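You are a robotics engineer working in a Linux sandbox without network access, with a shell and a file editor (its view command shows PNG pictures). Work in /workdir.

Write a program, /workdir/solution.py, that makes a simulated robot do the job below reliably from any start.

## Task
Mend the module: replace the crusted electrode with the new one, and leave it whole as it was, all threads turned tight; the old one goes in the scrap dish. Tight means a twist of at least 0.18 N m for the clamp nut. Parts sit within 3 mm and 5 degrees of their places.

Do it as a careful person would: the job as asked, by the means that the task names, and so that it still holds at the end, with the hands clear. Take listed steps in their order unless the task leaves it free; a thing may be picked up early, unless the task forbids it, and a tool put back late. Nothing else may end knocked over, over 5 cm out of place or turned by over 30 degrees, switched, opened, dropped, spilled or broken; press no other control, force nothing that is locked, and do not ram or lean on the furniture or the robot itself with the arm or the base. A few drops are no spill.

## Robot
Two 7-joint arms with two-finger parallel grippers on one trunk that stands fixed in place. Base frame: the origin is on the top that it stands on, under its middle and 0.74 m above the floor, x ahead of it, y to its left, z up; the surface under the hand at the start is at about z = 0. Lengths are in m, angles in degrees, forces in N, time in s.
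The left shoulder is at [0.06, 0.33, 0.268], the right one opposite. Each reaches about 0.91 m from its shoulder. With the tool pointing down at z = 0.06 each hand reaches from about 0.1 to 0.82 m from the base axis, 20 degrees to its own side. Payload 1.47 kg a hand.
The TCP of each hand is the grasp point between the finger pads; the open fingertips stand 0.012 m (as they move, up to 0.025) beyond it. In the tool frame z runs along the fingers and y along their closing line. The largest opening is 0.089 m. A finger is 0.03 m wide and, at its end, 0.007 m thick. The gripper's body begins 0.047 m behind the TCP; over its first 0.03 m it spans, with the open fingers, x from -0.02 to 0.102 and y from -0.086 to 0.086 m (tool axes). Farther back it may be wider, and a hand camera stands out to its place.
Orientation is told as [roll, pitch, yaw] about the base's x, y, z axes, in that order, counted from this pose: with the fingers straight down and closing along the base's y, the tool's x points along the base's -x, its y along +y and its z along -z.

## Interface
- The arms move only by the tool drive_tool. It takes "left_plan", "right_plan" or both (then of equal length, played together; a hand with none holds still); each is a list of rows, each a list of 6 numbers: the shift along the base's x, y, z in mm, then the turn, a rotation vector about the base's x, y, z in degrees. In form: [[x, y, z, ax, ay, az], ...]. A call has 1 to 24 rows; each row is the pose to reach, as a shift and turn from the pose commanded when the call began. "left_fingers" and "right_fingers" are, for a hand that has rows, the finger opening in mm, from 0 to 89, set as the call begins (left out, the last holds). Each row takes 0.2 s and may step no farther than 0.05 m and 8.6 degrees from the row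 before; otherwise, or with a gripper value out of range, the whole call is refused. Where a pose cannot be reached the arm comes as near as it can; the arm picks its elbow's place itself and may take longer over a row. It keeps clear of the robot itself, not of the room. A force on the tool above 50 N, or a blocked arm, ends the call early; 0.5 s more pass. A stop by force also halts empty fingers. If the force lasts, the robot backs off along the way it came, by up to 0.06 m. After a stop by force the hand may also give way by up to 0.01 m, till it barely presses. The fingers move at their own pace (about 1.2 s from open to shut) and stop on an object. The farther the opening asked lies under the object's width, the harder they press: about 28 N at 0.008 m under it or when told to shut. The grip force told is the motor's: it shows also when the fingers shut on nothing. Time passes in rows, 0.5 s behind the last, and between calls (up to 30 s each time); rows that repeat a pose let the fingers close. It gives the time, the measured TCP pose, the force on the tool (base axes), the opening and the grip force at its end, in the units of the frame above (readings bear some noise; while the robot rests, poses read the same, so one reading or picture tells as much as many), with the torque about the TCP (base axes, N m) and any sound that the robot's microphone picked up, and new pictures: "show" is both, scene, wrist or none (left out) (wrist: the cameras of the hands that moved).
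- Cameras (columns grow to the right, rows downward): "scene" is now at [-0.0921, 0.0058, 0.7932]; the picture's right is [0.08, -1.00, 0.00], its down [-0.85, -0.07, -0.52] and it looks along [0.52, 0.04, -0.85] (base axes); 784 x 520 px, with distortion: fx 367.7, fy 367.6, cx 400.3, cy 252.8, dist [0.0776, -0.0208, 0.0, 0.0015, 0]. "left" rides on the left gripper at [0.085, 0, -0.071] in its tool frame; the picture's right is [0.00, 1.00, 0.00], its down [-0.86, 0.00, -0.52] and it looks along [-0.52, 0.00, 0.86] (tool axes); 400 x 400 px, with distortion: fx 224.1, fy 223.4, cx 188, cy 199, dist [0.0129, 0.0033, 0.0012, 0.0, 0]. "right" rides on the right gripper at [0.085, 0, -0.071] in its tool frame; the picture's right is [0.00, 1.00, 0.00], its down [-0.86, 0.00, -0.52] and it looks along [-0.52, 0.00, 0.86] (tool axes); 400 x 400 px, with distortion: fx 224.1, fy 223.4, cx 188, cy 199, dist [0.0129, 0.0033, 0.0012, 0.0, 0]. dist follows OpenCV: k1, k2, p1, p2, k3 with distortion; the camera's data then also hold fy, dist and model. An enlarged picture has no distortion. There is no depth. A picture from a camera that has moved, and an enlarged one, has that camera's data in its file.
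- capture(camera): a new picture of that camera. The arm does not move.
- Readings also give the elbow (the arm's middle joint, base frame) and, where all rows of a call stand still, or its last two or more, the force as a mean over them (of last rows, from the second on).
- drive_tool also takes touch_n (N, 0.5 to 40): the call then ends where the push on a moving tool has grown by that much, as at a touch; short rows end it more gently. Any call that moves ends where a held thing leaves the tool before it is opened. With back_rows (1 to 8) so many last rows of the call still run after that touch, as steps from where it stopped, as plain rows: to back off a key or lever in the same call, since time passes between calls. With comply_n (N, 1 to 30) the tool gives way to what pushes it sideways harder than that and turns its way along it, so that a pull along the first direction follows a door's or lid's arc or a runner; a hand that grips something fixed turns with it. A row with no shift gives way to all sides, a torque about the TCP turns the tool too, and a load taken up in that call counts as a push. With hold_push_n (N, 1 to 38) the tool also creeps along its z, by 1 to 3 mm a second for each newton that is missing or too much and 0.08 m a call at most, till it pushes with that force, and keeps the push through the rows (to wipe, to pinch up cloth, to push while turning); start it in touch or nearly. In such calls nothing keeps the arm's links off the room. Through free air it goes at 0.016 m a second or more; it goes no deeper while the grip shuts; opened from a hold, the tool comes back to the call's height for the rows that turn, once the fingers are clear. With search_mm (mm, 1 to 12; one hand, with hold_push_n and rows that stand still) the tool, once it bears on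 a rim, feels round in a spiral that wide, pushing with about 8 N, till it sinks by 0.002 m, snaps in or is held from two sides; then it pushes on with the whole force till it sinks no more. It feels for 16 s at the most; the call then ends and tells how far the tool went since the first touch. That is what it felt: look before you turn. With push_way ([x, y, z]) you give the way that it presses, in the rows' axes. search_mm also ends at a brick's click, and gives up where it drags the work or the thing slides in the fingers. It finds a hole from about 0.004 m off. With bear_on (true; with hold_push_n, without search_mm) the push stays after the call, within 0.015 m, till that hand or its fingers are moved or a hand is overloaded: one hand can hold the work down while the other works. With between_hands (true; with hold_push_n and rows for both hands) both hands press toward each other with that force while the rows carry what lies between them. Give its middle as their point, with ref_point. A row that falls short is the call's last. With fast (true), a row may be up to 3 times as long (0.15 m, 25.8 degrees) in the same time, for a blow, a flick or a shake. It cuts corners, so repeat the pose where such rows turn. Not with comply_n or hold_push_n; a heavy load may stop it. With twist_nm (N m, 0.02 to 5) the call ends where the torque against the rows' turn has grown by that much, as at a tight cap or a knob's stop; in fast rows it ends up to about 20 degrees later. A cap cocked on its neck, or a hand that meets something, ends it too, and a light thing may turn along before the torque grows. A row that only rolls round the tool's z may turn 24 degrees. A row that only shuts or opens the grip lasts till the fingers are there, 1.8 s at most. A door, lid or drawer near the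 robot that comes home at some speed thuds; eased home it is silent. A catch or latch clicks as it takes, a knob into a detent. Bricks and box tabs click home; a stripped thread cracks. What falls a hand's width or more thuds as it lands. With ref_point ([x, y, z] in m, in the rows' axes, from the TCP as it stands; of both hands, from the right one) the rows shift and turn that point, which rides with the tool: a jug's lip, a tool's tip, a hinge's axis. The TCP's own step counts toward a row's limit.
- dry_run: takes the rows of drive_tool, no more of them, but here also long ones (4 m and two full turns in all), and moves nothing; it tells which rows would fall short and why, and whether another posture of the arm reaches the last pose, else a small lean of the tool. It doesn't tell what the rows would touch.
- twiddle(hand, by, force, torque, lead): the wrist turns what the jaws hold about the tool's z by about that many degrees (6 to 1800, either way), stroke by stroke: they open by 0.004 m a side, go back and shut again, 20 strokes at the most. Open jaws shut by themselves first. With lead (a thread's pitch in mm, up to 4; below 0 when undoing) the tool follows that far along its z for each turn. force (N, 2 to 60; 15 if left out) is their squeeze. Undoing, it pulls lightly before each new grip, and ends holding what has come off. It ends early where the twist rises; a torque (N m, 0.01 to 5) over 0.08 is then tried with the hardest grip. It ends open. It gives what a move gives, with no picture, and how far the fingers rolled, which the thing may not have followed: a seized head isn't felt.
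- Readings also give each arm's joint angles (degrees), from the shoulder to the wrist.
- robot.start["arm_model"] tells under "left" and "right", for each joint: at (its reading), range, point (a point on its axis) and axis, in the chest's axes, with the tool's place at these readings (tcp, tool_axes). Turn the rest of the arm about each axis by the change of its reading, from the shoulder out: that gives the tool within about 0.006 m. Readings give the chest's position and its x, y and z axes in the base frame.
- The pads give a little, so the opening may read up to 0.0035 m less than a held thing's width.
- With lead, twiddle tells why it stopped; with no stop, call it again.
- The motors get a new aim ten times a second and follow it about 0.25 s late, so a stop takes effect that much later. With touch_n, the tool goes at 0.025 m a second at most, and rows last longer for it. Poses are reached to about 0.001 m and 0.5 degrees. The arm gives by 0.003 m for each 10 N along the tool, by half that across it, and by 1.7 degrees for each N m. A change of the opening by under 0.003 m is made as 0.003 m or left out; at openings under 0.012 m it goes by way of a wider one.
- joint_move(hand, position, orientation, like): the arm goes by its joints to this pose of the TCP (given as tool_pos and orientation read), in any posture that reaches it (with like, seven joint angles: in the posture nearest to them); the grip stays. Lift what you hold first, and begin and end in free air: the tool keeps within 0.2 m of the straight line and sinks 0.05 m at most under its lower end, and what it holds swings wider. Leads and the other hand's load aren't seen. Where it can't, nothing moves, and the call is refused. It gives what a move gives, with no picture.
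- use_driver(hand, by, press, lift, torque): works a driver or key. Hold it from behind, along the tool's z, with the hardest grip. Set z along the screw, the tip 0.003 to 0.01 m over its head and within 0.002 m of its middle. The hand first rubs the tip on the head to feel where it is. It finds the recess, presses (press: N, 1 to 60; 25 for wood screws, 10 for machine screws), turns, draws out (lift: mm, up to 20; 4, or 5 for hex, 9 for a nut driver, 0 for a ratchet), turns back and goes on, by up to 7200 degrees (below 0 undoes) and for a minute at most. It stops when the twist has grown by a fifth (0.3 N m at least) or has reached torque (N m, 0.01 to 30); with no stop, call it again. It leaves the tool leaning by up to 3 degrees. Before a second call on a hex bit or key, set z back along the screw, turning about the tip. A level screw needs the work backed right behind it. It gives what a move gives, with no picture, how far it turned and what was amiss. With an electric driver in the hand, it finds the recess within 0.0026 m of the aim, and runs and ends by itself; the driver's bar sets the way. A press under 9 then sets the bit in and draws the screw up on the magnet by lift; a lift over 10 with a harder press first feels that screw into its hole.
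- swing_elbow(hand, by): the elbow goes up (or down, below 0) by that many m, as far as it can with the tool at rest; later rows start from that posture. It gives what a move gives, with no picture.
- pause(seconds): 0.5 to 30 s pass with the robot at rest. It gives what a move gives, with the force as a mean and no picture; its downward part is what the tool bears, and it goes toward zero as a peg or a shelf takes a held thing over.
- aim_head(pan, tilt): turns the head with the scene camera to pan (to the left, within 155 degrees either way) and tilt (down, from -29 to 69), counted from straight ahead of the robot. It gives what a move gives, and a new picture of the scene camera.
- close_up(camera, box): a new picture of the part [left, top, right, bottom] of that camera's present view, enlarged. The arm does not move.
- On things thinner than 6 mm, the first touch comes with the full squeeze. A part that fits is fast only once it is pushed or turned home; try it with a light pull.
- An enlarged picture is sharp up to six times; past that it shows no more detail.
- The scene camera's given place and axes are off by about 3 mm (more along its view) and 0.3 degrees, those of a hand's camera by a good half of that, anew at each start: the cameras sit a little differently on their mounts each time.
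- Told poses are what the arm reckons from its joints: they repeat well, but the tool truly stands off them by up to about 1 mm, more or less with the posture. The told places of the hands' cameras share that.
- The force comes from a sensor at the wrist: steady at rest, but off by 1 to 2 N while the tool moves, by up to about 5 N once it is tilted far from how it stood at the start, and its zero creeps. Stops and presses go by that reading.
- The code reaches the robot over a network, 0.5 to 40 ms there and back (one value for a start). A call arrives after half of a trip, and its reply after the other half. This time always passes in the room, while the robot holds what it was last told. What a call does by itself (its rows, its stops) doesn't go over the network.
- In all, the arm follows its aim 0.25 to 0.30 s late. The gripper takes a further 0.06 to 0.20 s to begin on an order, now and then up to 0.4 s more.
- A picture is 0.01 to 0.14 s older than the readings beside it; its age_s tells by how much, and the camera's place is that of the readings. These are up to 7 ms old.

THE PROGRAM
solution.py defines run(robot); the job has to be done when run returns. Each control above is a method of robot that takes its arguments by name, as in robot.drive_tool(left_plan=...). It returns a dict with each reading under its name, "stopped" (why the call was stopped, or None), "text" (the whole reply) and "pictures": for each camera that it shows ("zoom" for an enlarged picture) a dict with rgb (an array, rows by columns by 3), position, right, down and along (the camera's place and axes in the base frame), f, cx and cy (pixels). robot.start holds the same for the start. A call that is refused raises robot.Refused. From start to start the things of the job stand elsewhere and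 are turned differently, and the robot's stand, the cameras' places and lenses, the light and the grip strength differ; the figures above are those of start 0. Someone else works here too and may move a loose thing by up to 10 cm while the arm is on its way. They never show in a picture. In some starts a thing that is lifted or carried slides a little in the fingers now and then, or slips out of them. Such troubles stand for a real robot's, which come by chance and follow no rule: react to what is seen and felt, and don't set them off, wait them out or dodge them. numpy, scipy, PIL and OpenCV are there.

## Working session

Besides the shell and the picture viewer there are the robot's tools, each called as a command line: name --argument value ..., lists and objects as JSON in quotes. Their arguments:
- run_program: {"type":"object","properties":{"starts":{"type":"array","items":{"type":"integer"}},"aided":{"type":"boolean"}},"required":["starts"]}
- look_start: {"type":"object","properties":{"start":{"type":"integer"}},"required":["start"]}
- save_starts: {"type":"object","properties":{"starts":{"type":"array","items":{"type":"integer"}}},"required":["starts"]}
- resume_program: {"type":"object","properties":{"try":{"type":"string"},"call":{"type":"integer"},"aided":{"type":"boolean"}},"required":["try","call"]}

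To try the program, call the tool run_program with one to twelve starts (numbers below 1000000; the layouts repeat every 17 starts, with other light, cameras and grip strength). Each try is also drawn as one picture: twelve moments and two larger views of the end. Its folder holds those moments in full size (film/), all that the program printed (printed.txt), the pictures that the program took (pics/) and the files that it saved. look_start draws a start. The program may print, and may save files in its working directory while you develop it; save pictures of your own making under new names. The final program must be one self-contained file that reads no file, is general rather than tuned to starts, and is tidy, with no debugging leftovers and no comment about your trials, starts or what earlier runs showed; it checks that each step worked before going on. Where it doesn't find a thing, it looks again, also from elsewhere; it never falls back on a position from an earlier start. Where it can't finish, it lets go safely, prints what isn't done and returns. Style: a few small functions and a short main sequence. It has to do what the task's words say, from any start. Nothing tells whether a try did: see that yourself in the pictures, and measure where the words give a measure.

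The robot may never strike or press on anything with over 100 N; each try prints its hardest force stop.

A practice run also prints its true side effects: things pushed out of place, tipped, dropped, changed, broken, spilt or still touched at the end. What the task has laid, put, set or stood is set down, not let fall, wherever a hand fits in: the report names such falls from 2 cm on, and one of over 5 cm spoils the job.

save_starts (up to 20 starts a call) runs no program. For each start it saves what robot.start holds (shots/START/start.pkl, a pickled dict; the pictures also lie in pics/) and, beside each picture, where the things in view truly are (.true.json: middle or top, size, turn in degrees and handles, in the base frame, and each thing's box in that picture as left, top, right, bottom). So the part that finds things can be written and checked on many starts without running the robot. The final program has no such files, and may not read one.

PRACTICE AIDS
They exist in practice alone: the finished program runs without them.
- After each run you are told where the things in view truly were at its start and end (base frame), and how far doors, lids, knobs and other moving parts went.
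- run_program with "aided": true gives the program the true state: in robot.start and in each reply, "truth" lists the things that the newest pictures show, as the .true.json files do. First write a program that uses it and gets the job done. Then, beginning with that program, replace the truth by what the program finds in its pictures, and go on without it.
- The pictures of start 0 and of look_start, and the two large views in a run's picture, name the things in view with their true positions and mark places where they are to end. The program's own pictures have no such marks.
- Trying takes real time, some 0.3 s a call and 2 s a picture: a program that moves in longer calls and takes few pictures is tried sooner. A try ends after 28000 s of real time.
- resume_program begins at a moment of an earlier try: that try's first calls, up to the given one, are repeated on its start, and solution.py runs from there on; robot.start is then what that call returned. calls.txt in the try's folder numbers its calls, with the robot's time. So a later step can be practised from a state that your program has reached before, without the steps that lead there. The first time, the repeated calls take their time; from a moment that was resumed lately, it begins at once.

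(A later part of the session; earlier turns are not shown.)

```bash
cd /workdir; wc -l src/*.py dev/*.py; cat src/a_base.py
```

```text
   191 src/a_base.py
   240 src/b_vision.py
   186 src/c_arm.py
   278 src/d_plan.py
   579 src/e_job.py
     5 dev/build.py
    18 dev/data.py
    35 dev/devlog.py
     6 dev/drops.py
    23 dev/e1.py
    13 dev/e2.py
    21 dev/e3.py
    36 dev/e4.py
    15 dev/e5.py
    23 dev/e6.py
    20 dev/e7.py
    31 dev/e8.py
    10 dev/e9.py
     5 dev/ed.py
    43 dev/f1.py
    39 dev/kin.py
    60 dev/lib.py
    16 dev/lib2.py
    10 dev/mont.py
    25 dev/off.py
     9 dev/s1.py
    31 dev/s2.py
    18 dev/t1.py
    37 dev/t2.py
    16 dev/t3.py
     9 dev/t4.py
    16 dev/t5.py
    13 dev/t6.py
    18 dev/t7.py
    27 dev/t8.py
     7 dev/t9.py
    67 dev/v1.py
    17 dev/vt.py
    65 dev/x1.py
    47 dev/x2.py
  2325 total
"""Mend the electrode module: open it, swap the crusted electrode for the new one, close it again.

Lengths are in metres and angles in degrees. A pose is a 4 x 4 matrix in the base frame; a part's
own frame has its origin under its middle and its x axis along its length.
"""
from contextlib import suppress
from dataclasses import dataclass
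from itertools import product

import cv2
import numpy as np
from scipy import ndimage, optimize
from scipy.spatial.distance import cdist
from scipy.spatial.transform import Rotation


class Setback(Exception):
    """A step did not work."""


class Blocked(Setback):
    """An arm did not get where it was sent."""


# ---------------------------------------------------------------- geometry

DOWN = np.diag([-1.0, 1.0, -1.0, 1.0])  # the tool with its fingers straight down


def frame(position, rotation):
    pose = np.eye(4)
    pose[:3, :3], pose[:3, 3] = rotation, position
    return pose


def at(x=0.0, y=0.0, z=0.0, yaw=0.0, pitch=0.0):
    return frame([x, y, z], Rotation.from_euler("ZY", [yaw, pitch], degrees=True).as_matrix())


def apply(pose, points):
    return np.asarray(points) @ pose[:3, :3].T + pose[:3, 3]


def yaw_of(pose):
    return np.degrees(np.arctan2(-pose[0, 1], pose[1, 1]))


def tilt_of(pose):
    """The angle between a pose's z axis and straight up."""
    return np.degrees(np.arccos(np.clip(pose[2, 2], -1, 1)))


def wrap(angle, period=360):
    return (angle + period / 2) % period - period / 2


def apart(one, other):
    """The level distance between two poses."""
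    return np.linalg.norm(one[:2, 3] - other[:2, 3])


def difference(start, goal):
    """The shift (m) and the rotation vector (degrees) from one pose to another, in base axes."""
    turn = Rotation.from_matrix(goal[:3, :3] @ start[:3, :3].T).as_rotvec(degrees=True)
    return np.r_[goal[:3, 3] - start[:3, 3], turn]


def displaced(pose, change):
    """A pose shifted (m) and turned (a rotation vector in degrees) along the base axes."""
    return frame(pose[:3, 3] + change[:3], Rotation.from_rotvec(change[3:], degrees=True).as_matrix() @ pose[:3, :3])


def matches(one, other, distance, angle):
    change = difference(one, other)
    return np.linalg.norm(change[:3]) < distance and np.linalg.norm(change[3:]) < angle


def box(length, width, bottom, top, x=0.0):
    return np.array([[x + a * length / 2, b * width / 2, z]
                     for a in (-1, 1) for b in (-1, 1) for z in (bottom, top)])


def disc(diameter, z, x=0.0):
    """A flat face that looks up; with its points reversed it looks down."""
    angle = np.linspace(0, 2 * np.pi, 24, endpoint=False)
    return np.c_[x + diameter / 2 * np.cos(angle), diameter / 2 * np.sin(angle), np.full(24, z)]


def balls(corners, radius=0.008):
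    """Balls (rows of x, y, z, radius) that fill the box around some corners."""
    low, high = corners.min(0), corners.max(0)
    inset = np.minimum(radius * 0.7, (high - low) / 2)
    ticks = [np.linspace(a, b, int((b - a) / (2.4 * radius) + 1.9)) for a, b in zip(low + inset, high - inset)]
    points = np.stack(np.meshgrid(*ticks), -1).reshape(-1, 3)
    return np.c_[points, np.full(len(points), radius)]


def moved(pose, shape):
    return np.c_[apply(pose, shape[:, :3]), shape[:, 3]]


def bottom_of(shape):
    return (shape[:, 2] - shape[:, 3]).min()


# ---------------------------------------------------------------- parts

# A cue weighs red, green and blue so that a part stands out from what is around it.
DARK, YELLOW, RED = (-1 / 3, -1 / 3, -1 / 3), (0.25, 0.75, -1), (1, -1.5, 0.5)
GREEN, BLUE, BROWN, ANY_EDGE = (-1, 1, 0), (-1, 0, 1), (1, 0, -1), None

STUDS = (-0.088, 0.088)  # their places along the module
PITCH = 0.001  # of the studs' thread
NUT_DOWN, NUT_FREE = 0.111, 0.117  # a nut's height on the bar, and at the start of the thread
TIGHT = 0.29  # N m, well over the 0.18 asked for

# The ways in which a part can lie, from upright to upside down.
UPRIGHT, ON_SIDE, UPSIDE_DOWN = at(), at(yaw=-90) @ at(pitch=90) @ at(yaw=90), at(pitch=180)
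ON_END = at(pitch=90)


@dataclass(eq=False)
class Part:
    name: str
    shape: np.ndarray  # balls that fill it
    marks: list  # what a camera sees of it: (corners of a convex solid or of a face, cue)
    knob: np.ndarray = None  # corners of the box that the fingers may take
    seat: np.ndarray = None  # its place in the module's frame
    ways: tuple = (UPRIGHT,)
    seated: bool = False
    round: bool = False
    pose: np.ndarray = None  # when it is not seated
    lost: bool = False  # then the pose is where it was last known to be

    @property
    def corners(self):
        return np.concatenate([np.zeros((1, 3))] + [corners for corners, _ in self.marks])

    def resting(self, way):
        """Its pose when it lies in some way on the origin, with its first mark over that."""
        middle = apply(way, self.marks[0][0]).mean(0)
        return at(*-middle[:2], -apply(way, self.corners)[:, 2].min()) @ way

    def width(self, hold):
        """Its width between the fingers, given its pose in the tool's frame."""
        return np.ptp(self.knob, axis=0)[np.argmax(np.abs(hold[1, :3]))]


def make_module():
    solids = [box(0.24, 0.11, 0, 0.045), box(0.2, 0.04, 0.045, 0.099), *(box(0, 0, 0.1, 0.122, x) for x in STUDS)]
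    return Part("module", np.concatenate([balls(solid) for solid in solids]), [(box(0.214, 0.0498, 0.045, 0.051), DARK)])


def make_cover():
    hood, handle = box(0.22, 0.056, 0, 0.092), box(0.0475, 0.0138, 0.092, 0.11)
    return Part("cover", np.r_[balls(hood), balls(handle)], [(handle, DARK), (hood, ANY_EDGE)],
                box(0.0475, 0.014, 0.094, 0.11), at(z=0.0455), (UPRIGHT, ON_SIDE), seated=True)


def make_nut(x):
    ring = np.r_[disc(0.0276, 0.004), disc(0.0276, 0.016)]
    marks = [(disc(0.0182, 0.016), YELLOW), (disc(0.0182, 0)[::-1], YELLOW), (ring, DARK)]
    return Part("nut", balls(disc(0.028, 0.008)), marks, box(0.0276, 0.0276, 0.0015, 0.016),
                at(x, z=NUT_DOWN), (UPRIGHT, ON_SIDE, UPSIDE_DOWN), seated=True, round=True)


def make_bar():
    body = box(0.2, 0.02, 0, 0.012)
    return Part("bar", balls(body), [(body, ANY_EDGE)] + [(disc(0.0072, 0.012, x), DARK) for x in STUDS],
                box(0.2, 0.02, 0.001, 0.012), at(z=0.099), seated=True)


def make_electrode(name, x, cap, body=ANY_EDGE, seated=True):
    marks = [(box(0.0221, 0.026, 0.04, 0.046), cap), (box(0.0221, 0.026, 0, 0.046), body)]
    return Part(name, balls(marks[1][0]), marks, box(0.022, 0.026, 0.023, 0.046), at(x, z=0.053),
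                (UPRIGHT, ON_SIDE, ON_END, UPSIDE_DOWN), seated)


def make_dish():
    corners = box(0.11, 0.09, 0, 0.025)
    shape = balls(corners)
    return Part("dish", shape[(np.abs(shape[:, :2]) > [0.045, 0.035]).any(1)], [(corners, YELLOW)])


LEAFLET_FOOT = np.array([[-0.21, -0.096, 0], [0.21, -0.096, 0], [0.21, 0.096, 0], [-0.21, 0.096, 0]])
LEAFLET_SHEET = np.array([[-0.21, -0.096, 0], [0.21, -0.096, 0], [0.21, 0.05, 0.265], [-0.21, 0.05, 0.265]])


def make_leaflet():
    layers = np.linspace(LEAFLET_FOOT, LEAFLET_SHEET[[3, 2, 2, 3]], 10)
    return Part("leaflet", np.concatenate([balls(corners, 0.015) for corners in layers]), [])
```

```bash
cd /workdir; cat src/b_vision.py
```

```text
# ---------------------------------------------------------------- vision

# How far a fit may shift (m) and turn (radians) a thing along the base axes, or a camera on its mount.
ON_BENCH = np.array([0.01, 0.01, 0, 0, 0, 0.2])
TUMBLED = np.array([0.01, 0.01, 0.005, 0.1, 0.1, 0.2])
SLIDING = np.array([0.0003, 0.0003, 0.01, 0, 0, 0.005])
MOUNT = np.array([0.002, 0.002, 0.002, 0.004, 0.004, 0.004])
WIDE = (8, 6, 5, 4, 3, 2, 1, 0.6, 0.6)


class View:
    """A picture, with its colours relative to the bench, and the camera that took it."""

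    def __init__(self, picture, correction=np.eye(4), tool=None, hidden=()):
        """tool: the pose of the hand that the camera rides on; hidden: outlines of what that covers."""
        axes = np.array([picture["right"], picture["down"], picture["along"]]).T
        self.camera = frame(picture["position"], Rotation.from_matrix(axes).as_matrix()) @ correction
        self.focal = np.array([picture["f"], picture.get("fy", picture["f"])])
        self.centre = np.array([picture["cx"], picture["cy"]])
        self.distortion = picture.get("dist", np.zeros(5))
        rgb = picture["rgb"].astype(np.float32)
        grey = rgb.mean(2)
        low, high = np.percentile(grey, [45, 90])
        self.rgb, self.tool = rgb / np.median(rgb[(grey >= low) & (grey <= high)], axis=0), tool
        for polygon in hidden:
            cv2.fillPoly(self.rgb, [self.project(apply(tool, polygon)).round().astype(np.int32)], (np.nan,) * 3)

    def local(self, points):
        return (points - self.camera[:3, 3]) @ self.camera[:3, :3]

    def pixels(self, local):
        k1, k2, p1, p2, k3 = self.distortion
        ray, skew = local[..., :2] / np.maximum(local[..., 2:], 1e-3), np.array([p2, p1])
        r2 = np.minimum((ray * ray).sum(-1, keepdims=True), 2.5)
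        ray = ray * (1 + r2 * (k1 + r2 * (k2 + r2 * k3)) + 2 * (ray @ skew)[..., None]) + r2 * skew
        return ray * self.focal + self.centre

    def project(self, points):
        return self.pixels(self.local(points))

    def sample(self, pixels, image=None):
        """The picture's (or a like image's) values at some pixels; NaN where nothing is seen."""
        pixels = pixels.astype(np.float32)
        return cv2.remap(self.rgb if image is None else image, pixels[..., 0], pixels[..., 1],
                         cv2.INTER_LINEAR, borderValue=(np.nan,) * 3)


def faces_away(view, corners):
    local = view.local(corners)
    normal = np.cross(local[1] - local[0], local[2] - local[1])
    return np.ptp(local @ normal) < 1e-12 and local[0] @ normal > 0


def outline(view, corners, count=48):
    """Points along a convex solid's silhouette, and the outward normals at their pixels."""
    order = cv2.convexHull(view.project(corners).astype(np.float32), returnPoints=False)[:, 0]
    starts, sides = corners[order], corners[np.roll(order, -1)] - corners[order]
    lengths = np.linalg.norm(sides, axis=1) + 1e-9
    run = (np.arange(count) + 0.5) / count * lengths.sum()
    side = np.searchsorted(np.cumsum(lengths), run)
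    along = (sides / lengths[:, None])[side]
    points = starts[side] + along * (run - (np.cumsum(lengths) - lengths)[side])[:, None]
    tangent = view.project(points + 1e-3 * along) - view.project(points)
    return points, tangent[:, ::-1] * [1, -1] / (np.linalg.norm(tangent, axis=1)[:, None] + 1e-9)


def edges(view, pixels, normals, span, cue):
    """How far along each normal the cue's edge lies (pixels), how clear it is (0 to 1), and if it is in view."""
    ticks = np.linspace(-1, 1, 33)
    offsets, half = ticks * span[:, None], np.maximum(span[:, None] / 6, 0.7)
    inner, outer = (view.sample(pixels[:, None] + (offsets + side)[..., None] * normals[:, None])
                    for side in (-half, half))
    step = np.abs(inner - outer).mean(-1) if cue is None else (inner - outer) @ cue
    in_view, step = np.isfinite(step[:, 16]), np.nan_to_num(step)
    best = np.argmax(step * (1 - 0.3 * ticks ** 2), axis=1)[:, None]
    peak = np.take_along_axis(step, best, 1)
    weight = np.maximum(step - 0.6 * peak, 0) * (np.abs(np.arange(33) - best) <= 8)
    clear = np.clip(peak[:, 0] / 0.06 - 0.3, 0, 1) * in_view
    return (weight * offsets).sum(1) / (weight.sum(1) + 1e-9), clear, in_view


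def fit(views, marks, guess, freedom=ON_BENCH, mount=np.zeros(6), spans=WIDE[2:]):
    """Pull the marks' silhouettes onto the edges in the views, searching within narrowing spans (mm).

    Gives the pose, the share of the outlines that each view shows there, and the camera's correction.
    """
    stiffness, shift = np.maximum(np.r_[freedom, mount], 1e-7) ** -2, np.zeros(12)
    units = np.repeat([1, np.degrees(1)], 3)
    for span in spans:
        pose, tilt = displaced(guess, shift[:6] * units), np.linalg.inv(displaced(at(), shift[6:] * units))
        normal, rhs, found, sought = np.diag(stiffness), -stiffness * shift, *np.zeros((2, len(views)))
        for (index, view), (corners, cue) in product(enumerate(views), marks):
            if faces_away(view, apply(pose, corners)):
                continue
            points, normals = outline(view, apply(pose, corners))
            local = apply(tilt, view.local(points))
            pixels, per_mm = view.pixels(local), view.focal[0] * 1e-3 / np.maximum(local[:, 2], 0.02)
            reach = np.maximum(span * per_mm, 1.5)
            error, clear, in_view = edges(view, pixels, normals, reach, cue)
            pull = 1e5 * ((view.pixels(local + 1e-5 * np.eye(3)[:, None]) - pixels) * normals).sum(2).T
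            level = pull @ view.camera[:3, :3].T
            slope = np.c_[level, np.cross(points - pose[:3, 3], level), -pull, np.cross(pull, local)]
            weight = clear / (1 + (error / reach * (1.5 if span > 2 else 3)) ** 2)
            normal, rhs = normal + slope.T @ (slope * weight[:, None]), rhs + slope.T @ (weight * error)
            found[index] += (clear * (np.abs(error) < np.maximum(0.7, 0.5 * per_mm))).sum()
            sought[index] += (0.3 + 0.7 * in_view).sum()
        shift = shift + np.linalg.solve(normal, rhs)
    return displaced(guess, shift[:6] * units), found / np.maximum(sought, 1), displaced(at(), shift[6:] * units)


def level_grid(centre, radius, cell, z=0.0):
    ticks = np.arange(-radius, radius, cell)
    return np.stack(np.meshgrid(centre[0] + ticks, centre[1] + ticks, [z], indexing="ij"), -1)[:, :, 0]


def features(image, cue, cell):
    """Layers for matching a mark in a top view: the cue's local contrast, or the directions of the edges."""
    if cue is not None:
        return [np.nan_to_num(image) - cv2.GaussianBlur(np.nan_to_num(image), (0, 0), 0.006 / cell, borderType=0)]
    dx, dy = np.nan_to_num(np.gradient(cv2.GaussianBlur(image, (5, 5), 1)))
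    return [layer / (dx ** 2 + dy ** 2 + 0.012 ** 2) for layer in (dx ** 2 - dy ** 2, 2 * dx * dy)]


def guesses(view, marks, centre, radius, count=5):
    """The level poses near a point, at its height, at which the marks match best as seen from above."""
    marks = [(corners, cue) for corners, cue in marks if np.ptp(corners[:, :2], axis=0).min() > 0.003
             and (np.ptp(corners[:, 2]) > 0.003 or cv2.contourArea(np.float32(corners[:, :2]), True) > 0)]
    size = max(np.linalg.norm(corners[:, :2], axis=1).max() for corners, _ in marks)
    cell = max(0.002, (radius + size) / 180)
    half, grid = int(size / cell) + 4, level_grid(centre, radius + size, cell, centre[2])
    layers = []
    for corners, cue in marks:
        rgb = view.sample(view.project(grid + [0, 0, corners[:, 2].mean() if cue else corners[:, 2].max()]))
        image = (rgb.mean(-1) if cue is None else np.minimum(rgb, 1) @ cue + 1 if cue == DARK else
                 np.clip(rgb @ cue / (rgb.mean(-1) + 0.15), 0, 1))
        layers.append(features(np.float32(image), cue, cell))
    best, best_yaw = np.zeros(grid.shape[:2]), np.zeros(grid.shape[:2])
    for yaw in np.arange(0, 360, np.degrees(2 * cell / size)):
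        score = 0
        for (corners, cue), seen in zip(marks, layers):
            stencil = np.zeros((2 * half + 1,) * 2, np.float32)
            polygon = np.round((apply(at(yaw=yaw), corners)[:, 1::-1] / cell + half) * 16).astype(np.int32)
            ideal = features(cv2.fillConvexPoly(stencil, cv2.convexHull(polygon), 1, shift=4), cue, cell)
            kernels = [stencil] if cue else ideal
            match = sum(cv2.filter2D(layer, -1, kernel) for layer, kernel in zip(seen, kernels))
            score = score + np.sqrt(np.maximum(match / np.vdot(ideal, kernels), 0))
        best, best_yaw = np.maximum(best, score), np.where(score > best, yaw, best_yaw)
    best[np.linalg.norm(grid - centre, axis=-1) > radius] = 0
    peaks = np.argwhere((best == ndimage.maximum_filter(best, int(0.03 / cell))) & (best > 0.2 * len(marks)))
    peaks = sorted(map(tuple, peaks), key=lambda peak: -best[peak])[:count]
    return [at(*grid[peak], best_yaw[peak]) for peak in peaks]


def find(view, marks, rest, centre, radius):
    """Where a part that rests in a given way may be near a point: (share of its outlines found, pose)."""
    spots = guesses(view, [(apply(rest, corners), cue) for corners, cue in marks], centre, radius)
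    fits = [fit([view], marks, spot @ at(yaw=yaw) @ rest, spans=WIDE) for spot in spots for yaw in (0, 90, 180, 270)]
    return [(shares[0], pose) for pose, shares, _ in fits]


def find_leaflet(view, near):
    """The pose at which the leaflet's stand covers the beige area near a point best; None if none does."""
    rgb = cv2.blur(view.rgb, (3, 3))
    tint = (rgb @ YELLOW / (rgb.mean(2) + 0.1)).astype(np.float32)
    tint -= np.nanpercentile(view.sample(view.project(level_grid(near, 0.3, 0.01)), tint), 35)
    beige = np.clip((tint - 0.032) / 0.02, -1, 1)[::2, ::2]

    def misfit(x):
        pose, area = at(x[0], x[1], yaw=x[2]), np.zeros(beige.shape, np.uint8)
        for face in (LEAFLET_FOOT, LEAFLET_SHEET):
            cv2.fillConvexPoly(area, np.round(view.project(apply(pose, face)) * 8).astype(np.int32), 1, shift=4)
        return -beige[area > 0].sum() if np.linalg.norm(x[:2] - near[:2]) < 0.55 else 0

    starts = sorted((np.array([*point[:2], yaw]) for point in level_grid(near, 0.48, 0.06).reshape(-1, 3)
                     for yaw in range(0, 360, 20)), key=misfit)
    fits = [optimize.minimize(misfit, x, method="Nelder-Mead",
                              options={"initial_simplex": x + np.eye(4, 3) * [0.04, 0.04, 12]})
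            for x in starts[:20]]
    best = min(fits, key=lambda result: result.fun)
    return at(best.x[0], best.x[1], yaw=best.x[2]) if best.fun < -500 else None


class BenchMap:
    """From the scene picture: how much bare bench there is around a point, and where walls rise from it."""

    CELL, RADIUS, CENTRE = 0.005, 0.9, np.array([0.35, 0.0])

    def __init__(self, view, known, on_bench):
        """known: balls around what hides the bench; on_bench: places that are surely on it."""
        grid = level_grid(self.CENTRE, self.RADIUS, self.CELL)
        pixels, shadow = view.project(grid), np.zeros(view.rgb.shape[:2], np.float32)
        for centre, radius, depth in zip(view.project(known[:, :3]), known[:, 3], view.local(known[:, :3])[:, 2]):
            if depth > 0.15:
                cv2.circle(shadow, centre.astype(int), int(1.3 * radius * view.focal[0] / depth) + 2, 1, -1)
        seen = view.sample(pixels, shadow) == 0
        rgb = np.nan_to_num(view.sample(pixels, cv2.GaussianBlur(view.rgb, (0, 0), 1.2)))
        grey = rgb.mean(2) + 0.05
        plain = seen & (ndimage.morphological_gradient(np.log(grey), 3) < 0.09) & (np.ptp(rgb, axis=2) < 0.12 * grey)
        close = np.any([np.linalg.norm(grid - pose[:3, 3], axis=2) < 0.18 for pose in on_bench], axis=0)
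        level = np.median(grey[close & plain])
        regions, count = ndimage.label(ndimage.binary_opening(plain, iterations=6))
        light = np.r_[False, ndimage.median(grey, regions, np.arange(count) + 1) > 0.72 * level][regions]
        across_seams, _ = ndimage.label(ndimage.distance_transform_edt(~light) < 3.7)
        bench = light & np.isin(across_seams, across_seams[close & light])
        self.bench, self.rgb, self.seen = bench, rgb, seen  # DEV
        self.bare = ndimage.distance_transform_edt(bench) * self.CELL
        top = np.r_[grid[bench], known[known[:, 2] < 0.05, :3]][:, :2].astype(np.float32)
        corners = cv2.approxPolyDP(cv2.convexHull(top), 0.012, True)[:, 0]
        outline = cv2.fillConvexPoly(np.zeros(bench.shape, np.uint8), np.transpose(self.cells(corners)[::-1]), 1)
        self.inland = ndimage.distance_transform_edt(outline) * self.CELL
        self.walls = [[-1, 0, 0.26]]  # outward normal and distance; what lies behind the robot is not seen
        for start, end in zip(corners, np.roll(corners, -1, 0)):
            length = np.linalg.norm(end - start)
            outward = (end - start)[::-1] * [1, -1] / length
            beyond = self.cells(np.linspace(start, end, 40)[:, None] + np.linspace(0.04, 0.2, 8)[:, None] * outward)
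            shades = rgb[beyond][seen[beyond]].max(1)
            if length > 0.3 and len(shades) > 60 and np.percentile(shades, 35) > 0.72 * level:
                self.walls.append([*outward, outward @ start + 0.02])

    def to_wall(self, points):
        walls = np.array(self.walls)
        return (walls[:, 2] - points[:, :2] @ walls[:, :2].T).min(1)

    def rule_out(self, place):
        self.bare = np.minimum(self.bare, self.distance_to(place[None, :3, 3]) - 0.03)

    def cells(self, points):
        cells = ((points[..., :2] - self.CENTRE + self.RADIUS) / self.CELL + 0.5).astype(int)
        return tuple(np.moveaxis(np.clip(cells, 0, len(self.bare) - 1), -1, 0))

    def read(self, layer, points):
        return layer[self.cells(points)]

    def distance_to(self, shapes):
        """A layer with the level distance to some small balls."""
        empty = np.ones(self.bare.shape, bool)
        empty[self.cells(shapes)] = False
        return ndimage.distance_transform_edt(empty) * self.CELL - 0.008
```

```bash
cd /workdir; cat src/c_arm.py
```

```text
# ---------------------------------------------------------------- arms

# Balls around the hand in its own frame: its body with the camera and the linkages, and its fingers.
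PALM = np.array([[0, 0, -0.15, 0.053], [0, 0, -0.1, 0.053], [0.06, 0, -0.115, 0.035], [0.04, 0, -0.08, 0.034],
                 [0.078, 0.03, -0.076, 0.03], [0.078, -0.03, -0.076, 0.03],
                 [0, 0.055, -0.072, 0.032], [0, -0.055, -0.072, 0.032]])
FINGERS = np.array([[0, 0.035, -0.024, 0.024], [0, -0.035, -0.024, 0.024],
                    [0, 0.022, 0.006, 0.018], [0, -0.022, 0.006, 0.018]])
FINGERTIP = 0.025  # beyond the TCP
CLEAR_Z = 0.175  # a hand or its load is clear of all loose parts above this height


def hand_outlines(gap):
    """What the fingers and the gripper's body cover in the hand camera's picture, in the tool's frame."""
    tip, side = FINGERTIP - 0.013 * (gap / 0.089) ** 2, gap / 2 - 0.001
    finger = np.array([[-0.016, side, -0.06], [-0.016, side, tip], [0.016, side, tip], [0.016, side + 0.009, tip],
                       [0.016, side + 0.015, tip - 0.036], [0.021, side + 0.022, tip - 0.04], [0.021, 0.08, -0.06]])
    return [finger, finger * [1, -1, 1], box(0.056, 0.16, -0.048, -0.048)[[0, 2, 6, 4]]]


class Arm:
    """One arm: its readings, its kinematics and its plain moves."""

    def __init__(self, robot, side, readings):
        self.robot, self.side, self.readings = robot, side, readings
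        model = readings["arm_model"][side]
        chest = frame(readings["chest position"], np.array(readings["chest axes"]).T)
        self.zero, self.limits = np.array(model["at"]), np.array(model["range"])
        self.points, self.axes = apply(chest, model["point"]), np.array(model["axis"]) @ chest[:3, :3].T
        self.tool = chest @ frame(model["tcp"], Rotation.from_matrix(np.array(model["tool_axes"]).T).as_matrix())
        self.shoulder = at(*self.linkage(np.zeros(7))[0][1])
        outward = np.sign(self.shoulder[1, 3])
        self.home = at(0.36, 0.3 * outward, 0.45, -90 * outward) @ DOWN
        self.correction = np.eye(4)  # of the hand camera's told place
        self.load, self.hold = None, None  # the part in the fingers, and its pose in the tool's frame
        self.heard = ""  # the last sound that its moves made
        self.mishaps = []  # tool poses that it failed to reach
        self.at_home = np.r_[self.body(self.solve(self.home)), [[*self.shoulder[:2, 3], z, 0.08] for z in (0.2, 0.27)]]

    def read(self, name):
        return np.array(self.readings[f"{self.side}_{name}"])

    @property
    def pose(self):
        turn = Rotation.from_euler("xyz", self.read("orientation"), degrees=True).as_matrix()
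        return frame(self.read("tool_pos"), turn) @ DOWN

    @property
    def joints(self):
        return self.read("joint angles")

    @property
    def is_low(self):
        return bottom_of(self.hand(self.pose)) < CLEAR_Z - 0.005

    def linkage(self, joints):
        """The joints' places and axes and the tool's pose at some joint angles."""
        turns = Rotation.from_rotvec(self.axes * np.radians(joints - self.zero)[:, None]).as_matrix()
        link, points, axes = np.eye(4), [], []
        for point, axis, turn in zip(self.points, self.axes, turns):
            points.append(apply(link, point))
            axes.append(link[:3, :3] @ axis)
            link = link @ frame(point - turn @ point, turn)
        return np.array(points), np.array(axes), link @ self.tool

    def solve(self, goal, start=None):
        """Joint angles for a tool pose, or None: with the elbow up, or as rows lead there from a posture."""
        x, y = (goal - self.shoulder)[:2, 3]
        bearing, sense = np.degrees(np.arctan2(y, x)), np.sign(self.axes[0, 2])
        bend, roll = np.clip(215 - 220 * np.hypot(x, y), 50, 165), wrap(yaw_of(goal) - bearing - 180)
        joints = np.array([sense * bearing, 115 - bend, 0, bend, 0, 65, -sense * roll]) if start is None else start
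        for _ in range(25):
            points, axes, tool = self.linkage(joints)
            error = difference(tool, goal) * np.repeat([1, np.radians(0.3)], 3)
            if np.linalg.norm(error) < 1e-4:
                return joints if self.slack(joints) > 2 else None
            jacobian = np.r_[np.cross(axes, tool[:3, 3] - points).T, 0.3 * axes.T]
            jacobian[:, 2] *= start is not None
            step = np.degrees(jacobian.T @ np.linalg.solve(jacobian @ jacobian.T + 1e-5 * np.eye(6), error))
            joints = joints + step / max(1, np.abs(step).max() / 20)
        return None

    def slack(self, joints):
        """Degrees left to the nearest joint stop or to the outstretched elbow."""
        return min((joints - self.limits[:, 0]).min(), (self.limits[:, 1] - joints).min(), joints[3] - 32)

    def within_reach(self, goal):
        """The goal, drawn toward the middle of the arm's reach as far as is needed."""
        distance = apart(goal, self.shoulder)
        way = (goal - self.shoulder)[:2, 3] / distance * np.sign(0.42 - distance)
        for shift in np.arange(0, 0.3, 0.015):
            for yaw in (0, 12, -12):
                pose = at(*way * shift) @ goal @ at(yaw=yaw)
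                if self.solve(pose) is not None:
                    return pose
        raise Setback(f"the {self.side} arm cannot get there")

    def hand(self, tool):
        """Balls around the hand and what it holds, at a tool pose."""
        load = moved(self.hold, self.load.shape) if self.load else np.zeros((0, 4))
        return moved(tool, np.r_[PALM, FINGERS, load])

    def body(self, joints):
        """Ten balls around the arm from the upper arm on, followed by those around the hand."""
        points, axes, tool = self.linkage(joints)
        forearm = axes[4] * ((points[3] - points[5]) @ axes[4])
        links = [[*(points[1] + points[2]) / 2, 0.062], [*points[2], 0.065], [*points[3], 0.075]]
        links += [[*points[5] + share * forearm, 0.055] for share in (0.8, 0.6, 0.4, 0.2, 0)]
        links += [[*tool[:3, 3] - back * tool[:3, 2], 0.05] for back in (0.2, 0.25)]
        return np.r_[links, self.hand(tool)]

    def call(self, control, **arguments):
        """Use a control; gives why it stopped early, if it did."""
        try:
            reply = getattr(self.robot, control)(**arguments)
        except self.robot.Refused as refusal:
            raise Blocked(f"{control} was refused: {refusal}") from None
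        self.readings.update(reply)
        self.heard = next((line for line in reply["text"].splitlines() if line.startswith("heard")), self.heard)
        "heard" in reply["text"] and log("  sound", self.heard, reply.get("heard"))  # DEV
        if self.load and self.read("finger_gap") < self.load.width(self.hold) - 0.006:
            part, self.load = self.load, None
            part.pose, part.lost = self.pose @ self.hold, True
            after_slip(self, part, reply)  # DEV
            raise Setback(f"the {part.name} slipped out of the fingers")
        return reply["stopped"]

    def drive(self, rows, **options):
        """Rows of shifts (m) and rotation vectors (degrees) from the pose last commanded."""
        plan = (np.reshape(rows, (-1, 6)) * np.repeat([1000, 1], 3)).tolist()
        return self.call("drive_tool", **{f"{self.side}_plan": plan}, **options)

    def shift(self, change, step=0.02, turn=8, **options):
        count = int(min(24, max(np.linalg.norm(change[:3]) / step, np.linalg.norm(change[3:]) / turn) + 1))
        return self.drive(np.outer(np.arange(1, count + 1) / count, change), **options)

    def move(self, goal, step=0.02, **options):
        return self.shift(difference(self.pose, goal), step, **options)

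    def lift(self, height, step=0.02, **options):
        return self.shift([0, 0, height, 0, 0, 0], step, **options)

    def spin(self, angle, rise=0.0, **options):
        return self.shift([0, 0, rise, 0, 0, angle], turn=23, **options)

    def follow(self, poses):
        """Go smoothly and gently through some poses."""
        path = []
        for start, end in zip([self.pose] + poses, poses):
            leg = difference(start, end)
            count = int(max(np.linalg.norm(leg[:3]) / 0.012, np.linalg.norm(leg[3:]) / 6)) + 1
            path += [displaced(start, leg * (step + 1) / count) for step in range(count)]
        for stretch in np.array_split(path, len(path) // 24 + 1):
            if self.drive([difference(self.pose, pose) for pose in stretch]) or not matches(self.pose, stretch[-1], 0.005, 3):
                raise Blocked(f"the {self.side} arm fell short")

    def settle(self, goal):
        """Trim the last fraction of a millimetre, in free air."""
        for _ in range(3):
            error = difference(self.pose, goal)
            log("   settle", change(goal, self.pose))  # DEV
            if np.linalg.norm(error[:2]) < 0.0004 and abs(error[2]) < 0.0008 and np.linalg.norm(error[3:]) < 0.4:
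                break
            self.shift(0.6 * error)

    def fingers(self, opening):
        self.drive(np.zeros(6), **{f"{self.side}_fingers": 1000 * opening})

    def swing(self, joints):
        """Go to a posture by the joints; with a load in short, gentle stages."""
        path = [self.linkage(between)[2][:3, 3] for between in np.linspace(self.joints, joints, 6)]
        stages = int(np.linalg.norm(np.diff(path, axis=0), axis=1).sum() / (0.12 if self.load else 0.45)) + 1
        for stage in np.linspace(self.joints, joints, stages + 1)[1:]:
            goal = self.linkage(stage)[2]
            angles = Rotation.from_matrix((goal @ DOWN)[:3, :3]).as_euler("xyz", degrees=True)
            stopped = self.call("joint_move", hand=self.side, position=goal[:3, 3].tolist(),
                                orientation=angles.tolist(), like=stage.tolist())
            if stopped or np.linalg.norm(difference(self.pose, goal)[:3]) > 0.01:
                raise Blocked(f"the {self.side} arm fell short: {stopped}")

    def look(self):
        reply = self.robot.capture(camera=self.side)
        self.readings["truth"] = reply.get("truth")  # DEV
        return View(reply["pictures"][self.side], self.correction, self.pose, hand_outlines(self.read("finger_gap")))
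```

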